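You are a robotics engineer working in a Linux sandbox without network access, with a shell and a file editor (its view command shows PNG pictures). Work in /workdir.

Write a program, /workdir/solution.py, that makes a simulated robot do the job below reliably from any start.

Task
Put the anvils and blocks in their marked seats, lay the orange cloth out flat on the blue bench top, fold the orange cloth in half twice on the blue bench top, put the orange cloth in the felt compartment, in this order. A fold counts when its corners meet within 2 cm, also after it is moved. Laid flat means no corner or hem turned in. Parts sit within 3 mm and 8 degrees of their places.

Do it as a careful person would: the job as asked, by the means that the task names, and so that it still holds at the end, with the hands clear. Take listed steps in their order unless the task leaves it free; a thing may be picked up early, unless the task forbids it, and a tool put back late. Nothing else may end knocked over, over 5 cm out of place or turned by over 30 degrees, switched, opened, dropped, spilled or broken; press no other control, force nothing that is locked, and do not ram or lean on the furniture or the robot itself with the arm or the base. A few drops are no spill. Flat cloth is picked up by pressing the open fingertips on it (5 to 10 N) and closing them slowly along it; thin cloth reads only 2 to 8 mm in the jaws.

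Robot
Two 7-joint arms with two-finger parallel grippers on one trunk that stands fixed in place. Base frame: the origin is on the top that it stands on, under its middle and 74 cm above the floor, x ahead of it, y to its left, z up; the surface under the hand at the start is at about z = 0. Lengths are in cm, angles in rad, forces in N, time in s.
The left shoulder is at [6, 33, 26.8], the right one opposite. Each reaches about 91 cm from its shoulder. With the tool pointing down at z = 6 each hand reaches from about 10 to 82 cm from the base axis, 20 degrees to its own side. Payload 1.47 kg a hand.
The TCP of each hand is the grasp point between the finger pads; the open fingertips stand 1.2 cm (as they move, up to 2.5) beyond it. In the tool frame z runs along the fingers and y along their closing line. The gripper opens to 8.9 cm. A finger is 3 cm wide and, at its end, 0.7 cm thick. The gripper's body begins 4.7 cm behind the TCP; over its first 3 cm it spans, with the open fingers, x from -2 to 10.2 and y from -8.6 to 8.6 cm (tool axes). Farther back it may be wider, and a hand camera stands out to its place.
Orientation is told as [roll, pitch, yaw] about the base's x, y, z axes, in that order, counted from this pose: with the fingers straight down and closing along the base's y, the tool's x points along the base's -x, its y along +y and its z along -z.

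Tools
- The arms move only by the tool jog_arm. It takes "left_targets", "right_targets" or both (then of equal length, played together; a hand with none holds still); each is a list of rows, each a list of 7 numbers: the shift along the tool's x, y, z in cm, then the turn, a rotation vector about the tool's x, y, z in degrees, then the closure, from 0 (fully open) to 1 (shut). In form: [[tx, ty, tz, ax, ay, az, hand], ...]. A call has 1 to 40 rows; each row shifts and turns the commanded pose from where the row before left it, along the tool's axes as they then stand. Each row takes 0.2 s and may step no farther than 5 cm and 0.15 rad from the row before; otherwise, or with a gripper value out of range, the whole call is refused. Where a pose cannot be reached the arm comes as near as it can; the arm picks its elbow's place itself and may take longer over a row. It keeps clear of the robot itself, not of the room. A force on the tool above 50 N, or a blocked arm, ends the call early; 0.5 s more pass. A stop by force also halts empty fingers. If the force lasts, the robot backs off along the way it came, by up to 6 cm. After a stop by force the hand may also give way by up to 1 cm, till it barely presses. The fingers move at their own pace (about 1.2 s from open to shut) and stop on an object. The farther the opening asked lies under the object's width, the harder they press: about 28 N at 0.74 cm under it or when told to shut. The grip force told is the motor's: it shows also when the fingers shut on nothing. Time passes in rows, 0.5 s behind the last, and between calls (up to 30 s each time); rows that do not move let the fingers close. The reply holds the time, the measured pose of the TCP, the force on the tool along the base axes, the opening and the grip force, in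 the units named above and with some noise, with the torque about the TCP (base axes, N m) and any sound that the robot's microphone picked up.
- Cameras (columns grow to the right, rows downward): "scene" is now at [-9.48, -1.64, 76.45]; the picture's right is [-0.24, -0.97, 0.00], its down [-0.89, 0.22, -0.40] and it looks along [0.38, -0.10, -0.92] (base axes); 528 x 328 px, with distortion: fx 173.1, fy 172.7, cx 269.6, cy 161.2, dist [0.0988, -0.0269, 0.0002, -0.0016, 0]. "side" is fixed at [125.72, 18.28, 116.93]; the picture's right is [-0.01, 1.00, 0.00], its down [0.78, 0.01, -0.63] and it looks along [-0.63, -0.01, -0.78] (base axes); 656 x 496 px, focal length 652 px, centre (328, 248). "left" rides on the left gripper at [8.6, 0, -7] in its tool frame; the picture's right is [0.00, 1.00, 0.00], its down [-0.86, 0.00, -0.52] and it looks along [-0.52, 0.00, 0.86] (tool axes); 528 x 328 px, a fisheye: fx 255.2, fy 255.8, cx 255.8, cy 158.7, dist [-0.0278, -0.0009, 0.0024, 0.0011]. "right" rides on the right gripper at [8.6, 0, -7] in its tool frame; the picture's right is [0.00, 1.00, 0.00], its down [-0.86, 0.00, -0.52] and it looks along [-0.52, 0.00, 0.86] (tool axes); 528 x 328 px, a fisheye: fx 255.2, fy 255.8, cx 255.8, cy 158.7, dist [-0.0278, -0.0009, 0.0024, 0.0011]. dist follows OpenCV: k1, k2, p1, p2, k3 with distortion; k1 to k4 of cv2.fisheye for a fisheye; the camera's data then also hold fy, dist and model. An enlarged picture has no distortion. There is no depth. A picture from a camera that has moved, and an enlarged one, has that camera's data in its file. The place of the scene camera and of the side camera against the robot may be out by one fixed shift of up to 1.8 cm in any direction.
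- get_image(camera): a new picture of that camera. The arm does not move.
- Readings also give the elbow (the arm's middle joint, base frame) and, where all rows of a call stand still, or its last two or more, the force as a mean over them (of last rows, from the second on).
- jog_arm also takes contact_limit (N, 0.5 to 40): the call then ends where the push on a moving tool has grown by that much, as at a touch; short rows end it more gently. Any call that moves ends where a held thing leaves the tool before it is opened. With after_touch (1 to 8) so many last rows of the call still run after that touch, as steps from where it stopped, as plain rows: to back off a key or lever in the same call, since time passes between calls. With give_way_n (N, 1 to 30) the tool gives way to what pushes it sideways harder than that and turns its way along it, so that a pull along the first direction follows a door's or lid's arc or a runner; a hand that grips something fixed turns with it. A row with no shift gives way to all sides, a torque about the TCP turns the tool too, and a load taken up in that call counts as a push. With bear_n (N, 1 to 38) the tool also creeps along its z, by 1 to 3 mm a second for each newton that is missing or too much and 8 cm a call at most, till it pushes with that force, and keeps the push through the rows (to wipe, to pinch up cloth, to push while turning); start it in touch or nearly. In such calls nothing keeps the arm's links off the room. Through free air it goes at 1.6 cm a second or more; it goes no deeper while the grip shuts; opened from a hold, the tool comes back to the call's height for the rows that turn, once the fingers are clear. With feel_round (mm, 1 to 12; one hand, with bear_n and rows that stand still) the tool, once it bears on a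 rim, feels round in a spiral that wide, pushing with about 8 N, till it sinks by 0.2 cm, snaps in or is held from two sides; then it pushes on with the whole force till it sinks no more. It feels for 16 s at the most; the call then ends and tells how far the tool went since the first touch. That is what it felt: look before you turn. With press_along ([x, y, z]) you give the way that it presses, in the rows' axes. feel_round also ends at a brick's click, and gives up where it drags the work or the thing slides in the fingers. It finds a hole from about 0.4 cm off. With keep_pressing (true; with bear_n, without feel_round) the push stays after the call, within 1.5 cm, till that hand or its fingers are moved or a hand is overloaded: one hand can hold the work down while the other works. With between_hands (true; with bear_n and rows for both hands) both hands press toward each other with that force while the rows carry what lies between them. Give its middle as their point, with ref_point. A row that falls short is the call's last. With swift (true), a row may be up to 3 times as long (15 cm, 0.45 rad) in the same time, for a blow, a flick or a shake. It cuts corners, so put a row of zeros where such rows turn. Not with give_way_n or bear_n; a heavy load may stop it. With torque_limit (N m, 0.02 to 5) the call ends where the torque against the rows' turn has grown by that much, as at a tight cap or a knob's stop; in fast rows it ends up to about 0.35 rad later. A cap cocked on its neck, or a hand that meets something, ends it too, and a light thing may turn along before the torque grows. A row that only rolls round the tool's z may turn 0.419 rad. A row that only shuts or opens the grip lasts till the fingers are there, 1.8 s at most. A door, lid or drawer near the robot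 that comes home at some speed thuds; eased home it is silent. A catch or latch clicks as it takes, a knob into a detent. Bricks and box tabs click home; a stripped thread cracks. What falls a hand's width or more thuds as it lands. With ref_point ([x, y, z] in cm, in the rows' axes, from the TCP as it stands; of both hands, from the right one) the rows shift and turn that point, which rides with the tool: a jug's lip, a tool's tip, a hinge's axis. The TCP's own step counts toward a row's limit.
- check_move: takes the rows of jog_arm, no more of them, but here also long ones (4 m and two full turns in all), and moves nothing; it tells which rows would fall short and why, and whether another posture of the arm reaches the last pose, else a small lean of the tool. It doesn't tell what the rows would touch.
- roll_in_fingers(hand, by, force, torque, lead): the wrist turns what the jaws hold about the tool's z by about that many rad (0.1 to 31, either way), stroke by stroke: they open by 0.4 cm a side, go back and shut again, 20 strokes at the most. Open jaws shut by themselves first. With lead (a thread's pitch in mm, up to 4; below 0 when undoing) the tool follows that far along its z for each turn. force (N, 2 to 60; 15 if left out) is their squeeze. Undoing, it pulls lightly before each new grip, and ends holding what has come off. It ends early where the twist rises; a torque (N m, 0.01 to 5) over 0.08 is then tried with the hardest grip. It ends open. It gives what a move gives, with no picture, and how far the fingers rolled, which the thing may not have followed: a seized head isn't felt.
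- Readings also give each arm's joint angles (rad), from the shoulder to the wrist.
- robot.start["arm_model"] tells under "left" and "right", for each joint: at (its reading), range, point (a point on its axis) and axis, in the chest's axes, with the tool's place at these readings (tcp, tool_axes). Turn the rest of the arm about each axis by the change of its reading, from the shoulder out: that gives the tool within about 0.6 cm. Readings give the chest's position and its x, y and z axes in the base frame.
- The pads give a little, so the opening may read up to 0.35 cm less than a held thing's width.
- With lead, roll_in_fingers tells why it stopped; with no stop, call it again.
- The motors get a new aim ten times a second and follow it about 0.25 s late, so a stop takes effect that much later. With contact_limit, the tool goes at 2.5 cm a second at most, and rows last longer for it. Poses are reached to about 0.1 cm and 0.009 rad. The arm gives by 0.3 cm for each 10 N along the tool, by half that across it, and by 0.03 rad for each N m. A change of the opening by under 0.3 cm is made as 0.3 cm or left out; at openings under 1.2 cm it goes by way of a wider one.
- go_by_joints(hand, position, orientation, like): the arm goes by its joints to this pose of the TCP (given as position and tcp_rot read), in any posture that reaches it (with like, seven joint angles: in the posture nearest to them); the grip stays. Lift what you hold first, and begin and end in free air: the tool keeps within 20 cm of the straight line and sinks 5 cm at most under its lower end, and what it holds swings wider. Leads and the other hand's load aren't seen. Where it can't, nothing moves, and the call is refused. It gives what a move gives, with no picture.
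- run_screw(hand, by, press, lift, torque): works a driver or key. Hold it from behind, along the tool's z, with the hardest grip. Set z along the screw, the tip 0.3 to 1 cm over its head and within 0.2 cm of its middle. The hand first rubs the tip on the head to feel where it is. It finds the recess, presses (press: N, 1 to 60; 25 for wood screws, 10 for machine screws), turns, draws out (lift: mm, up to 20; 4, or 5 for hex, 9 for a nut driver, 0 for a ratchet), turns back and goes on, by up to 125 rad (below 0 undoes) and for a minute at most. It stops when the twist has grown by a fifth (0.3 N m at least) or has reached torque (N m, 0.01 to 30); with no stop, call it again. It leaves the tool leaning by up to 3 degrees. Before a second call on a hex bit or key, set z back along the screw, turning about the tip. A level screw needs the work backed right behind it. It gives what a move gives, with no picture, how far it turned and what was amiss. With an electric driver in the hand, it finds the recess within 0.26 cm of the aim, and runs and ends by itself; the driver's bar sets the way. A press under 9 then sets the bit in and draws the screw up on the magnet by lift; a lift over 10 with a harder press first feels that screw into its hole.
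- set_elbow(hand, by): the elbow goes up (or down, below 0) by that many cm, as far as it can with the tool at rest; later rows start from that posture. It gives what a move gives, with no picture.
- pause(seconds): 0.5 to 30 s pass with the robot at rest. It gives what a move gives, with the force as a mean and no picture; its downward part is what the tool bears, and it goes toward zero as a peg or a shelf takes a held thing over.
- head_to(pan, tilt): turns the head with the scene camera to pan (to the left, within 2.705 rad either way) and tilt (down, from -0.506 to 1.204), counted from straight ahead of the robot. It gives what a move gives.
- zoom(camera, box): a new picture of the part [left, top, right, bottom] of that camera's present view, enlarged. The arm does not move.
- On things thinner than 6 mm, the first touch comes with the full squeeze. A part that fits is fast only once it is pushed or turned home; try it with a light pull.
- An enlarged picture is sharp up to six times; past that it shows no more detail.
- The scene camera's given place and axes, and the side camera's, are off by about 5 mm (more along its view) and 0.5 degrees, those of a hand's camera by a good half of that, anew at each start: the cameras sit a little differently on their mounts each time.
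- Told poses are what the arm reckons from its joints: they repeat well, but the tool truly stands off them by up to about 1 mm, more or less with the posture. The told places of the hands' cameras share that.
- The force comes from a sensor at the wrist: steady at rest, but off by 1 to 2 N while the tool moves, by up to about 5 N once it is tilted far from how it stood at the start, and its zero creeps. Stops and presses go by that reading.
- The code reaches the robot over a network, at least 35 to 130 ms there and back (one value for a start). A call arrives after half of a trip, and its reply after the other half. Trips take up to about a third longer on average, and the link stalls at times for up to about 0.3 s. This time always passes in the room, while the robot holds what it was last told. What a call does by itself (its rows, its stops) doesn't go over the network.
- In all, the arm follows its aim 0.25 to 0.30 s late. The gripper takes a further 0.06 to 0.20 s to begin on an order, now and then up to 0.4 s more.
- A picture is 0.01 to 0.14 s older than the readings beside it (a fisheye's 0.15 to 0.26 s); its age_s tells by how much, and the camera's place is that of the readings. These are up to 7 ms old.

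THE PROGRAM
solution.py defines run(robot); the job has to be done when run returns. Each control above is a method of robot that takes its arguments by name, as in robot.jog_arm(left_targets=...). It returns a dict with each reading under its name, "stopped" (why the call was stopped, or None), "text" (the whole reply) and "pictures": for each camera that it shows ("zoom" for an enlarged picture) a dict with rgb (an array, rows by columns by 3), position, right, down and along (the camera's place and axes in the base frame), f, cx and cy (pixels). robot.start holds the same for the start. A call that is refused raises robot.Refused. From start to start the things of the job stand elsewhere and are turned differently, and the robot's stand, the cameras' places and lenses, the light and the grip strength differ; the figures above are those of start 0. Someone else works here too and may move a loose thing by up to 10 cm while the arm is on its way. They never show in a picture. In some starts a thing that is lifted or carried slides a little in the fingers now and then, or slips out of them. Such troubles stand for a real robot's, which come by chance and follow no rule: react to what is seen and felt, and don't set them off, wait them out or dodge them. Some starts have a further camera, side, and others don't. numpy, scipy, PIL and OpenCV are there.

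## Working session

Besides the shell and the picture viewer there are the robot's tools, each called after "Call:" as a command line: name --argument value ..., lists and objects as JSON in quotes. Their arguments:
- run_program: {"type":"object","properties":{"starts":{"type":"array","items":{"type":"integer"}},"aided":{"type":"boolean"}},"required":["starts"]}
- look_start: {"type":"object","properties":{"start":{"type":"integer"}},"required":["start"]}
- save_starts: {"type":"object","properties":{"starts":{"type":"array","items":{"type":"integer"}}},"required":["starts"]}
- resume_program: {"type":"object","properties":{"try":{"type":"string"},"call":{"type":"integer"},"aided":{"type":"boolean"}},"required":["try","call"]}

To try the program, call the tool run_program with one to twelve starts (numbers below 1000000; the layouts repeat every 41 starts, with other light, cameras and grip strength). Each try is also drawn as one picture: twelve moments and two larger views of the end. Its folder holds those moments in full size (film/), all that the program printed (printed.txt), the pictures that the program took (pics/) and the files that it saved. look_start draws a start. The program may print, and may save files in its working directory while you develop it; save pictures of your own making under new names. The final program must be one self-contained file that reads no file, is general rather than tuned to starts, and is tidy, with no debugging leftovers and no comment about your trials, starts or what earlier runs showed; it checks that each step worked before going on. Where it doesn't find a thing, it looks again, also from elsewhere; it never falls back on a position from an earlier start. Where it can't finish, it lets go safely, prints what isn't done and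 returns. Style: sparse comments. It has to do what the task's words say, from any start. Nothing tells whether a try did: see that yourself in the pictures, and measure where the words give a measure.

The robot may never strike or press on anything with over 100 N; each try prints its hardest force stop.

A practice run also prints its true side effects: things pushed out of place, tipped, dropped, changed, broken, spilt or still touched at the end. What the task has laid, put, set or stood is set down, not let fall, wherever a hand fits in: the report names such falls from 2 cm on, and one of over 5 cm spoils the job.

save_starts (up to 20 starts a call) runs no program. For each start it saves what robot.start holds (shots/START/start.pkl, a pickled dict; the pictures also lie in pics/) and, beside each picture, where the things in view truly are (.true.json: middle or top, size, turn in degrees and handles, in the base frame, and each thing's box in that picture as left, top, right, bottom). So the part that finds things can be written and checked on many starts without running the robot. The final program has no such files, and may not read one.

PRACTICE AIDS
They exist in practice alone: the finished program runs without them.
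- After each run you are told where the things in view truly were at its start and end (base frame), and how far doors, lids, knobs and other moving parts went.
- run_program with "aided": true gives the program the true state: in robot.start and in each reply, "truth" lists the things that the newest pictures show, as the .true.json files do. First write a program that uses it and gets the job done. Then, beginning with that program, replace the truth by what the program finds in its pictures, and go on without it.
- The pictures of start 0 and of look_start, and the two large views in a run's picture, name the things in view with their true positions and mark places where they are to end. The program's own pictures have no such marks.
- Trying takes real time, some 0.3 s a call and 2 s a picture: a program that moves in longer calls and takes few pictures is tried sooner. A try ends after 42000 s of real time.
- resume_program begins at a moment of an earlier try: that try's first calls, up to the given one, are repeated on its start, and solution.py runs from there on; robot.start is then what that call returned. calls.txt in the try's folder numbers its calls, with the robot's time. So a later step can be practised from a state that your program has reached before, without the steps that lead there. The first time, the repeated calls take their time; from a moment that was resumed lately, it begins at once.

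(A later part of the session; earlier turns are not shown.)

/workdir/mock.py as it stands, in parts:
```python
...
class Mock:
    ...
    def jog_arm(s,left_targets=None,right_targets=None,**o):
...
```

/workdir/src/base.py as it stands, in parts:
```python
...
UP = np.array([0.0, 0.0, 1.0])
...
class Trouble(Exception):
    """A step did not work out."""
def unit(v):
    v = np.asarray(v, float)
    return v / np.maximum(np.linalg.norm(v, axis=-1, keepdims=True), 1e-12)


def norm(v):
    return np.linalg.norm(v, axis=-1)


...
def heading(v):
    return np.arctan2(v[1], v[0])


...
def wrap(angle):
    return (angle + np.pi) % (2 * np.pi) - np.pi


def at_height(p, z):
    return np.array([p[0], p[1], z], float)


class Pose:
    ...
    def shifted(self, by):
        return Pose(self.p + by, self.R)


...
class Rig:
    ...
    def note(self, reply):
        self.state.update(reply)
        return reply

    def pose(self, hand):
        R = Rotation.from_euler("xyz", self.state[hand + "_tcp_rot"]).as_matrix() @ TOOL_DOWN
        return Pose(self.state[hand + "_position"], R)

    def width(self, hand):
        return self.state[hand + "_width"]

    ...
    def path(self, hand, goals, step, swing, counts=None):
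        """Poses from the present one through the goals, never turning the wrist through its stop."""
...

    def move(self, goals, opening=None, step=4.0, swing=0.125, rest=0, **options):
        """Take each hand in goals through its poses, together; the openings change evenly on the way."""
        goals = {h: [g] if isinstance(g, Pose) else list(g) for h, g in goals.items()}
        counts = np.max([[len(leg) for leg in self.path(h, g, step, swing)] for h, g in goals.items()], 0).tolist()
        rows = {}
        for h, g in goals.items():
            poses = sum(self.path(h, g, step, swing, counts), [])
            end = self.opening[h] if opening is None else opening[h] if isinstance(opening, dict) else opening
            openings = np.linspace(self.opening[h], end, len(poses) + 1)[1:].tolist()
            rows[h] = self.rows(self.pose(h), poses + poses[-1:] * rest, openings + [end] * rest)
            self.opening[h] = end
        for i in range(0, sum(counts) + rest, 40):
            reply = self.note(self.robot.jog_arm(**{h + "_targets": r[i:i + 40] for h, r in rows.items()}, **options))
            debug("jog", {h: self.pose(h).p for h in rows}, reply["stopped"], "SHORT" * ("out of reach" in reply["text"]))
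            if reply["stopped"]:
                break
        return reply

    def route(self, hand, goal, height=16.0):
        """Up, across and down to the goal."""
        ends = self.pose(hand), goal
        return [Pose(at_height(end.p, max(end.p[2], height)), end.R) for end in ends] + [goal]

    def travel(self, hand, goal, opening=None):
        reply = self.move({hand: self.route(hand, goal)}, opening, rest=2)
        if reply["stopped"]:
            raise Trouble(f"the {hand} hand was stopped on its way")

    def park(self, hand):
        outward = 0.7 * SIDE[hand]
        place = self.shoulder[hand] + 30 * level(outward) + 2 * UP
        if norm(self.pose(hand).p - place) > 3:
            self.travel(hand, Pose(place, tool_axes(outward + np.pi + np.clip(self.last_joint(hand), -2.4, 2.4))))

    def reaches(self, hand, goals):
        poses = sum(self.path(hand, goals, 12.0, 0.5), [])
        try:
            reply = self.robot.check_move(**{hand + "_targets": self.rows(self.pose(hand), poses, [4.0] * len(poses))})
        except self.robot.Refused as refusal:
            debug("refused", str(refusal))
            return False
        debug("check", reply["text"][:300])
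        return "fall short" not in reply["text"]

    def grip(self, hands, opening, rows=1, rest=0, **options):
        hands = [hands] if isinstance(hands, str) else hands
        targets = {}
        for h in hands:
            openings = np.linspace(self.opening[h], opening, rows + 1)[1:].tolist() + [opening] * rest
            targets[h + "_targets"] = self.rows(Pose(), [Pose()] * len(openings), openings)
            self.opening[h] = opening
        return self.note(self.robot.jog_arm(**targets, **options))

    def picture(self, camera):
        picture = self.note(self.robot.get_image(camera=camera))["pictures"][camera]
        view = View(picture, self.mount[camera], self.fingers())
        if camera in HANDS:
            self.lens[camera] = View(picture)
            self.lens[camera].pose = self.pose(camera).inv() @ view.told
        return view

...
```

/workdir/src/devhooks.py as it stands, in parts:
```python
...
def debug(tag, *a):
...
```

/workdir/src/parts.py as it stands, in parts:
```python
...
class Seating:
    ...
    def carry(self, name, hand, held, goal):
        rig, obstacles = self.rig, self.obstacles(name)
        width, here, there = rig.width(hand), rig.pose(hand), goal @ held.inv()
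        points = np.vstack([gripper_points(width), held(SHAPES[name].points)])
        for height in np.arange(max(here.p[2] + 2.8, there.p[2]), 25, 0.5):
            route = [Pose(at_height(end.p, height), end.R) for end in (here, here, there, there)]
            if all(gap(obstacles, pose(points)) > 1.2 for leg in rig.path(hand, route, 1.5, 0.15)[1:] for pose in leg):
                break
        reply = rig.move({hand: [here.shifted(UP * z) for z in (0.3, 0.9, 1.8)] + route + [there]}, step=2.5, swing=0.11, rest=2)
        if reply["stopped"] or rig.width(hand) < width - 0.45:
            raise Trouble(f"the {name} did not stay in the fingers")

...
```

Call:
run_program --starts '[0,1,3,4,5,6]' --aided true

```text
start 0: the program ran to its end; ended at 27 s after 6 calls; force stops 0; side effects: none; picture: runs/009_start0/film.png
truly, at the start (base frame, cm): flat anvil middle [53.8, -2.5, 2.0], turned 141.0 degrees; vee anvil middle [38.0, -16.8, 3.5], turned 45.0 degrees; steel hardness block middle [34.9, -23.0, 2.1], turned -33.0 degrees; brass hardness block middle [41.8, -11.5, 2.1], turned -35.0 degrees; orange cloth middle [56.6, 29.1, 2.4], its own corners [[48.1, 29.9, 1.1], [57.9, 37.5, 0.1], [52.5, 35.5, 2.9], [57.1, 18.5, 0.1]], 20% lying open; blue bench top top [31.8, 15.6, 0.0], turned 45.0 degrees; felt compartment top [25.6, 0.5, 1.8], turned 45.0 degrees; anvil case middle [27.6, -1.5, 2.7], turned 45.0 degrees; anvil case work board middle [30.1, -3.9, 1.7], turned 45.0 degrees
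truly, at the end (base frame, cm): flat anvil middle [53.8, -2.5, 2.0], turned 141.0 degrees; vee anvil middle [38.0, -16.8, 3.5], turned 45.0 degrees; steel hardness block middle [34.9, -23.0, 2.1], turned -33.0 degrees; brass hardness block middle [41.8, -11.5, 2.1], turned -35.0 degrees; orange cloth middle [56.6, 29.1, 2.4], its own corners [[48.1, 29.9, 1.1], [57.9, 37.5, 0.1], [52.5, 35.5, 2.9], [57.1, 18.5, 0.1]], 20% lying open; blue bench top top [31.8, 15.6, 0.0], turned 45.0 degrees; felt compartment top [25.6, 0.5, 1.8], turned 45.0 degrees; anvil case middle [27.6, -1.5, 2.7], turned 45.0 degrees; anvil case work board middle [30.1, -3.9, 1.7], turned 45.0 degrees
0 10.8 stopped in row 4 (left hand): the force on the tool changed by as much as was asked (hand on the other arm); the commanded pose now lies on the row's line, as far along as the tool got time: 25.2 left_position: [46.92, 22.5, 14.53] left_tcp_rot: [0.003, -0.014, -0.787] left_ft_force: [-0.3, 0.2, 0.1] left_wrist_torque: [-0.02, -0.03, 0.0] left
22.1 [2.4, -1.54] [np.float64(2.54), np.float64(-1.47)]

start 1: the program ran to its end; ended at 25 s after 5 calls; force stops 0; side effects: none; picture: runs/009_start1/film.png
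truly, at the start (base frame, cm): flat anvil middle [51.9, -5.8, 1.8], turned 123.0 degrees; vee anvil middle [38.0, -16.8, 3.5], turned 45.0 degrees; steel hardness block middle [33.4, -21.4, 2.1], turned 45.0 degrees; brass hardness block middle [42.6, -12.2, 2.1], turned 45.0 degrees; orange cloth middle [65.5, 20.8, 2.2], its own corners [[56.7, 23.3, 2.4], [66.4, 29.0, 0.1], [60.2, 26.6, 2.8], [64.7, 12.2, 0.1]], 22% lying open; blue bench top top [31.8, 15.6, 0.0], turned 45.0 degrees; felt compartment top [25.6, 0.5, 1.8], turned 45.0 degrees; anvil case middle [27.6, -1.5, 2.7], turned 45.0 degrees; anvil case work board middle [30.1, -3.9, 1.7], turned 45.0 degrees
truly, at the end (base frame, cm): flat anvil middle [51.9, -5.8, 1.8], turned 123.0 degrees; vee anvil middle [38.0, -16.8, 3.5], turned 45.0 degrees; steel hardness block middle [33.4, -21.4, 2.1], turned 45.0 degrees; brass hardness block middle [42.6, -12.2, 2.1], turned 45.0 degrees; orange cloth middle [65.5, 20.8, 2.2], its own corners [[56.7, 23.3, 2.4], [66.4, 29.0, 0.1], [60.2, 26.6, 2.8], [64.7, 12.2, 0.1]], 22% lying open; blue bench top top [31.8, 15.6, 0.0], turned 45.0 degrees; felt compartment top [25.6, 0.5, 1.8], turned 45.0 degrees; anvil case middle [27.6, -1.5, 2.7], turned 45.0 degrees; anvil case work board middle [30.1, -3.9, 1.7], turned 45.0 degrees
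1 10.9 stopped in row 40 (right hand): the force on the tool changed by as much as was asked (hand on the other arm); the commanded pose now lies on the row's line, as far along as the tool got time: 23.4 left_position: [40.65, 23.04, 14.49] left_tcp_rot: [-0.002, -0.002, -1.478] left_ft_force: [0.3, 0.7, 0.0] left_wrist_torque: [-0.07, 0.03, 0.02] lef
22.1 [1.64, -2.55] [np.float64(1.78), np.float64(-2.31)]

start 3: the program ran to its end; ended at 25 s after 5 calls; force stops 0; side effects: none; picture: runs/009_start3/film.png
truly, at the start (base frame, cm): flat anvil middle [47.2, -7.6, 3.2], turned 45.0 degrees; vee anvil middle [39.2, -14.1, 3.4], turned 114.0 degrees; steel hardness block middle [32.4, -26.0, 1.8], turned -83.0 degrees; brass hardness block middle [46.1, -15.9, 1.5], turned 129.0 degrees; orange cloth middle [57.9, 18.9, 2.3], its own corners [[50.8, 20.7, 1.8], [59.0, 27.8, 0.1], [56.1, 25.2, 0.2], [58.7, 9.3, 0.1]], 22% lying open; blue bench top top [31.8, 15.6, 0.0], turned 45.0 degrees; felt compartment top [25.6, 0.5, 1.8], turned 45.0 degrees; anvil case middle [27.6, -1.5, 2.7], turned 45.0 degrees; anvil case work board middle [30.0, -3.9, 1.7], turned 45.0 degrees
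truly, at the end (base frame, cm): flat anvil middle [47.2, -7.6, 3.2], turned 45.0 degrees; vee anvil middle [39.2, -14.1, 3.4], turned 114.0 degrees; steel hardness block middle [32.4, -26.0, 1.8], turned -83.0 degrees; brass hardness block middle [46.1, -15.9, 1.5], turned 129.0 degrees; orange cloth middle [57.9, 18.9, 2.3], its own corners [[50.8, 20.7, 1.8], [59.0, 27.8, 0.1], [56.1, 25.2, 0.2], [58.7, 9.3, 0.1]], 22% lying open; blue bench top top [31.8, 15.6, 0.0], turned 45.0 degrees; felt compartment top [25.6, 0.5, 1.8], turned 45.0 degrees; anvil case middle [27.6, -1.5, 2.7], turned 45.0 degrees; anvil case work board middle [30.0, -3.9, 1.7], turned 45.0 degrees
3 10.9 stopped in row 40 (left hand): the force on the tool changed by as much as was asked (hand on the other arm); the commanded pose now lies on the row's line, as far along as the tool got time: 23.3 left_position: [56.8, 22.33, 14.35] left_tcp_rot: [0.0, -0.004, -1.485] left_ft_force: [0.1, 0.2, 0.0] left_wrist_torque: [0.02, 0.0, 0.02] left_widt
22.1 [1.71, -2.23] [np.float64(1.76), np.float64(-2.12)]

start 4: the program ran to its end; ended at 22 s after 5 calls; force stops 0; side effects: none; picture: runs/009_start4/film.png
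truly, at the start (base frame, cm): flat anvil middle [50.9, -7.6, 3.0], turned -77.0 degrees; vee anvil middle [44.5, -19.8, 1.6], turned -113.0 degrees; steel hardness block middle [33.4, -21.4, 2.1], turned 45.0 degrees; brass hardness block middle [42.6, -12.2, 2.1], turned 45.0 degrees; orange cloth middle [56.9, 26.0, 2.1], its own corners [[48.4, 23.3, 2.2], [57.3, 35.3, 0.1], [56.0, 30.0, 5.5], [56.2, 16.0, 0.1]], 27% lying open; blue bench top top [31.8, 15.6, 0.0], turned 45.0 degrees; felt compartment top [25.6, 0.5, 1.8], turned 45.0 degrees; anvil case middle [27.6, -1.5, 2.7], turned 45.0 degrees; anvil case work board middle [30.1, -3.9, 1.7], turned 45.0 degrees
truly, at the end (base frame, cm): flat anvil middle [50.9, -7.6, 3.0], turned -77.0 degrees; vee anvil middle [44.5, -19.8, 1.6], turned -113.0 degrees; steel hardness block middle [33.4, -21.4, 2.1], turned 45.0 degrees; brass hardness block middle [42.6, -12.2, 2.1], turned 45.0 degrees; orange cloth middle [56.9, 26.0, 2.1], its own corners [[48.4, 23.3, 2.2], [57.3, 35.3, 0.1], [56.0, 30.0, 5.5], [56.2, 16.0, 0.1]], 27% lying open; blue bench top top [31.8, 15.6, 0.0], turned 45.0 degrees; felt compartment top [25.6, 0.5, 1.8], turned 45.0 degrees; anvil case middle [27.6, -1.5, 2.7], turned 45.0 degrees; anvil case work board middle [30.1, -3.9, 1.7], turned 45.0 degrees
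4 16.3 stopped in row 27 (right hand): the force on the tool changed by as much as was asked (hand on the other arm); the commanded pose now lies on the row's line, as far along as the tool got time: 20.8 left_position: [54.7, 25.64, 14.39] left_tcp_rot: [0.0, -0.003, -2.353] left_ft_force: [1.0, 0.1, -1.0] left_wrist_torque: [0.05, 0.05, 0.01] left_wi
22.1 [1.12, 0.32] [np.float64(0.9), np.float64(-0.13)]

start 5: the program ran to its end; ended at 22 s after 5 calls; force stops 0; side effects: none; picture: runs/009_start5/film.png
truly, at the start (base frame, cm): flat anvil middle [47.2, -7.6, 3.2], turned 45.0 degrees; vee anvil middle [40.1, -18.7, 3.4], turned -152.0 degrees; steel hardness block middle [31.9, -23.0, 2.1], turned -180.0 degrees; brass hardness block middle [44.9, -14.2, 2.1], turned 3.0 degrees; orange cloth middle [59.3, 20.1, 2.1], its own corners [[52.5, 24.6, 1.6], [64.7, 26.7, 0.1], [60.0, 28.7, 1.7], [55.9, 11.0, 0.1]], 23% lying open; blue bench top top [31.8, 15.6, 0.0], turned 45.0 degrees; felt compartment top [25.6, 0.5, 1.8], turned 45.0 degrees; anvil case middle [27.6, -1.5, 2.7], turned 45.0 degrees; anvil case work board middle [30.1, -3.9, 1.7], turned 45.0 degrees
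truly, at the end (base frame, cm): flat anvil middle [47.2, -7.6, 3.2], turned 45.0 degrees; vee anvil middle [40.1, -18.7, 3.4], turned -152.0 degrees; steel hardness block middle [31.9, -23.0, 2.1], turned -180.0 degrees; brass hardness block middle [44.9, -14.2, 2.1], turned 3.0 degrees; orange cloth middle [59.3, 20.1, 2.1], its own corners [[52.5, 24.6, 1.6], [64.7, 26.7, 0.1], [60.0, 28.7, 1.7], [55.9, 11.0, 0.1]], 23% lying open; blue bench top top [31.8, 15.6, 0.0], turned 45.0 degrees; felt compartment top [25.6, 0.5, 1.8], turned 45.0 degrees; anvil case middle [27.6, -1.5, 2.7], turned 45.0 degrees; anvil case work board middle [30.1, -3.9, 1.7], turned 45.0 degrees
5 16.2 stopped in row 28 (left hand): the force on the tool changed by as much as was asked (hand on the other arm); the commanded pose now lies on the row's line, as far along as the tool got time: 20.6 left_position: [43.25, 23.97, 14.26] left_tcp_rot: [0.0, -0.009, -1.307] left_ft_force: [0.0, 0.3, -0.1] left_wrist_torque: [-0.01, 0.0, 0.0] left_wi
21.9 [1.87, 1.01] [np.float64(2.01), np.float64(1.09)]

start 6: the program ran to its end; ended at 22 s after 5 calls; force stops 0; side effects: none; picture: runs/009_start6/film.png
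truly, at the start (base frame, cm): flat anvil middle [48.7, -9.9, 3.0], turned 65.0 degrees; vee anvil middle [38.0, -16.8, 3.5], turned 45.0 degrees; steel hardness block middle [33.4, -21.4, 2.1], turned 45.0 degrees; brass hardness block middle [42.6, -12.2, 2.1], turned 45.0 degrees; orange cloth middle [61.1, 23.1, 2.3], its own corners [[53.0, 24.2, 3.0], [61.9, 31.8, 2.1], [61.1, 28.2, 5.4], [57.2, 14.4, 0.1]], 22% lying open; blue bench top top [31.8, 15.6, 0.0], turned 45.0 degrees; felt compartment top [25.6, 0.5, 1.8], turned 45.0 degrees; anvil case middle [27.6, -1.5, 2.7], turned 45.0 degrees; anvil case work board middle [30.0, -3.9, 1.7], turned 45.0 degrees
truly, at the end (base frame, cm): flat anvil middle [48.7, -9.9, 3.0], turned 65.0 degrees; vee anvil middle [38.0, -16.8, 3.5], turned 45.0 degrees; steel hardness block middle [33.4, -21.4, 2.1], turned 45.0 degrees; brass hardness block middle [42.6, -12.2, 2.1], turned 45.0 degrees; orange cloth middle [61.1, 23.1, 2.3], its own corners [[53.0, 24.2, 3.0], [61.9, 31.8, 2.1], [61.1, 28.2, 5.4], [57.2, 14.4, 0.1]], 22% lying open; blue bench top top [31.8, 15.6, 0.0], turned 45.0 degrees; felt compartment top [25.6, 0.5, 1.8], turned 45.0 degrees; anvil case middle [27.6, -1.5, 2.7], turned 45.0 degrees; anvil case work board middle [30.0, -3.9, 1.7], turned 45.0 degrees
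6 16.3 stopped in row 27 (right hand): the force on the tool changed by as much as was asked (hand on the other arm); the commanded pose now lies on the row's line, as far along as the tool got time: 20.4 left_position: [52.97, 26.03, 14.36] left_tcp_rot: [0.002, -0.002, -2.792] left_ft_force: [-0.1, -0.2, -0.1] left_wrist_torque: [0.05, -0.02, -0.01] 
22.0 [1.07, -0.97] [np.float64(0.47), np.float64(-0.71)]
```

```bash
cd /workdir; cp src/cloth.py src/cloth_v1.txt
python - <<'E'
import re
s=open('src/base.py').read()
old=s[s.index("    def move(self, goals"):s.index("    def route(self")]
new='''    def jog(self, rows, **options):
        for i in range(0, len(next(iter(rows.values()))), 40):
            reply = self.note(self.robot.jog_arm(**{h + "_targets": r[i:i + 40] for h, r in rows.items()}, **options))
            debug("jog", {h: self.pose(h).p for h in rows}, (reply["stopped"] or "")[:90], reply["text"][:200] * ("out of reach" in reply["text"]))
            if reply["stopped"] or "out of reach" in reply["text"]:
                return False
        return True

    def move(self, goals, opening=None, step=4.0, swing=0.125, rest=0, **options):
        """Take each hand in goals through its poses, together; tells whether they came through."""
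        goals = {h: [g] if isinstance(g, Pose) else list(g) for h, g in goals.items()}
        counts = np.max([[len(leg) for leg in self.path(h, g, step, swing)] for h, g in goals.items()], 0).tolist()
        rows = {}
        for h, g in goals.items():
            poses = sum(self.path(h, g, step, swing, counts), []) + g[-1:] * rest
            self.opening[h] = self.opening[h] if opening is None else opening
            rows[h] = self.rows(self.pose(h), poses, [self.opening[h]] * len(poses))
        return self.jog(rows, **options)

    def stroke(self, shifts, openings, **options):
        """Shift the hands from where they were last sent, a row for each shift, so that a push is kept up."""
        rows = {}
        for h, way in shifts.items():
            rows[h] = self.rows(self.pose(h), [self.pose(h).shifted(by) for by in way], openings)
            self.opening[h] = openings[-1]
        return self.jog(rows, **options)

'''
s=s.replace(old,new)
old=s[s.index("    def travel(self"):s.index("    def park(self")]
new='''    def travel(self, hand, goal, opening=None):
        if self.move({hand: self.route(hand, goal)}, opening, rest=2):
            return
        if not self.state["stopped"]:
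            self.unbend(hand)
        if not self.move({hand: self.route(hand, goal, 22)}, opening, rest=2):
            raise Trouble(f"the {hand} hand was stopped on its way")

    def unbend(self, hand):
        """Bring an arm that has run out of reach back to an easy posture."""
        out = at_height(self.pose(hand).p - self.shoulder[hand], 0)
        place = self.shoulder[hand] + unit(out) * np.clip(norm(out) - 10, 30, 50)
        try:
            self.note(self.robot.go_by_joints(hand=hand, position=place.tolist(), orientation=[0, 0, float(wrap(heading(out) + np.pi))],
                                              like=list(self.robot.start[hand + "_joint angles"])))
            debug("unbent", self.state["text"][:300])
        except self.robot.Refused as refusal:
            print(refusal)

'''
s=s.replace(old,new)
old=s[s.index("    def grip(self"):s.index("    def picture(self")]
new='''    def grip(self, hand, opening, rows=1, rest=0):
        openings = np.linspace(self.opening[hand], opening, rows + 1)[1:].tolist() + [opening] * rest
        return self.stroke({hand: np.zeros((len(openings), 3))}, openings)

'''
s=s.replace(old,new)
open('src/base.py','w').write(s)
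p=open('src/parts.py').read()
p=p.replace('''        reply = rig.move({hand: [here.shifted(UP * z) for z in (0.3, 0.9, 1.8)] + route + [there]}, step=2.5, swing=0.11, rest=2)
        if reply["stopped"] or rig.width(hand) < width - 0.45:''','''        arrived = rig.move({hand: [here.shifted(UP * z) for z in (0.3, 0.9, 1.8)] + route + [there]}, step=2.5, swing=0.11, rest=2)
        if not arrived or rig.width(hand) < width - 0.45:''')
open('src/parts.py','w').write(p)
E
grep -n "reply\|stopped" src/parts.py src/survey.py
grep -h -m1 -o "out of reach.*" runs/008_start*/printed.txt runs/00[1-7]_start*/printed.txt runs/007*/log.txt | head -3
```

```text
src/parts.py:215:        """Straight down until the part bears; gives how far above the target the tool has stopped."""
out of reach, approached as far as the arm can: row 7 (row 7: joint 7 at its end (1 is at the shoulder); short by 1.9 cm and 0.035 rad)
```

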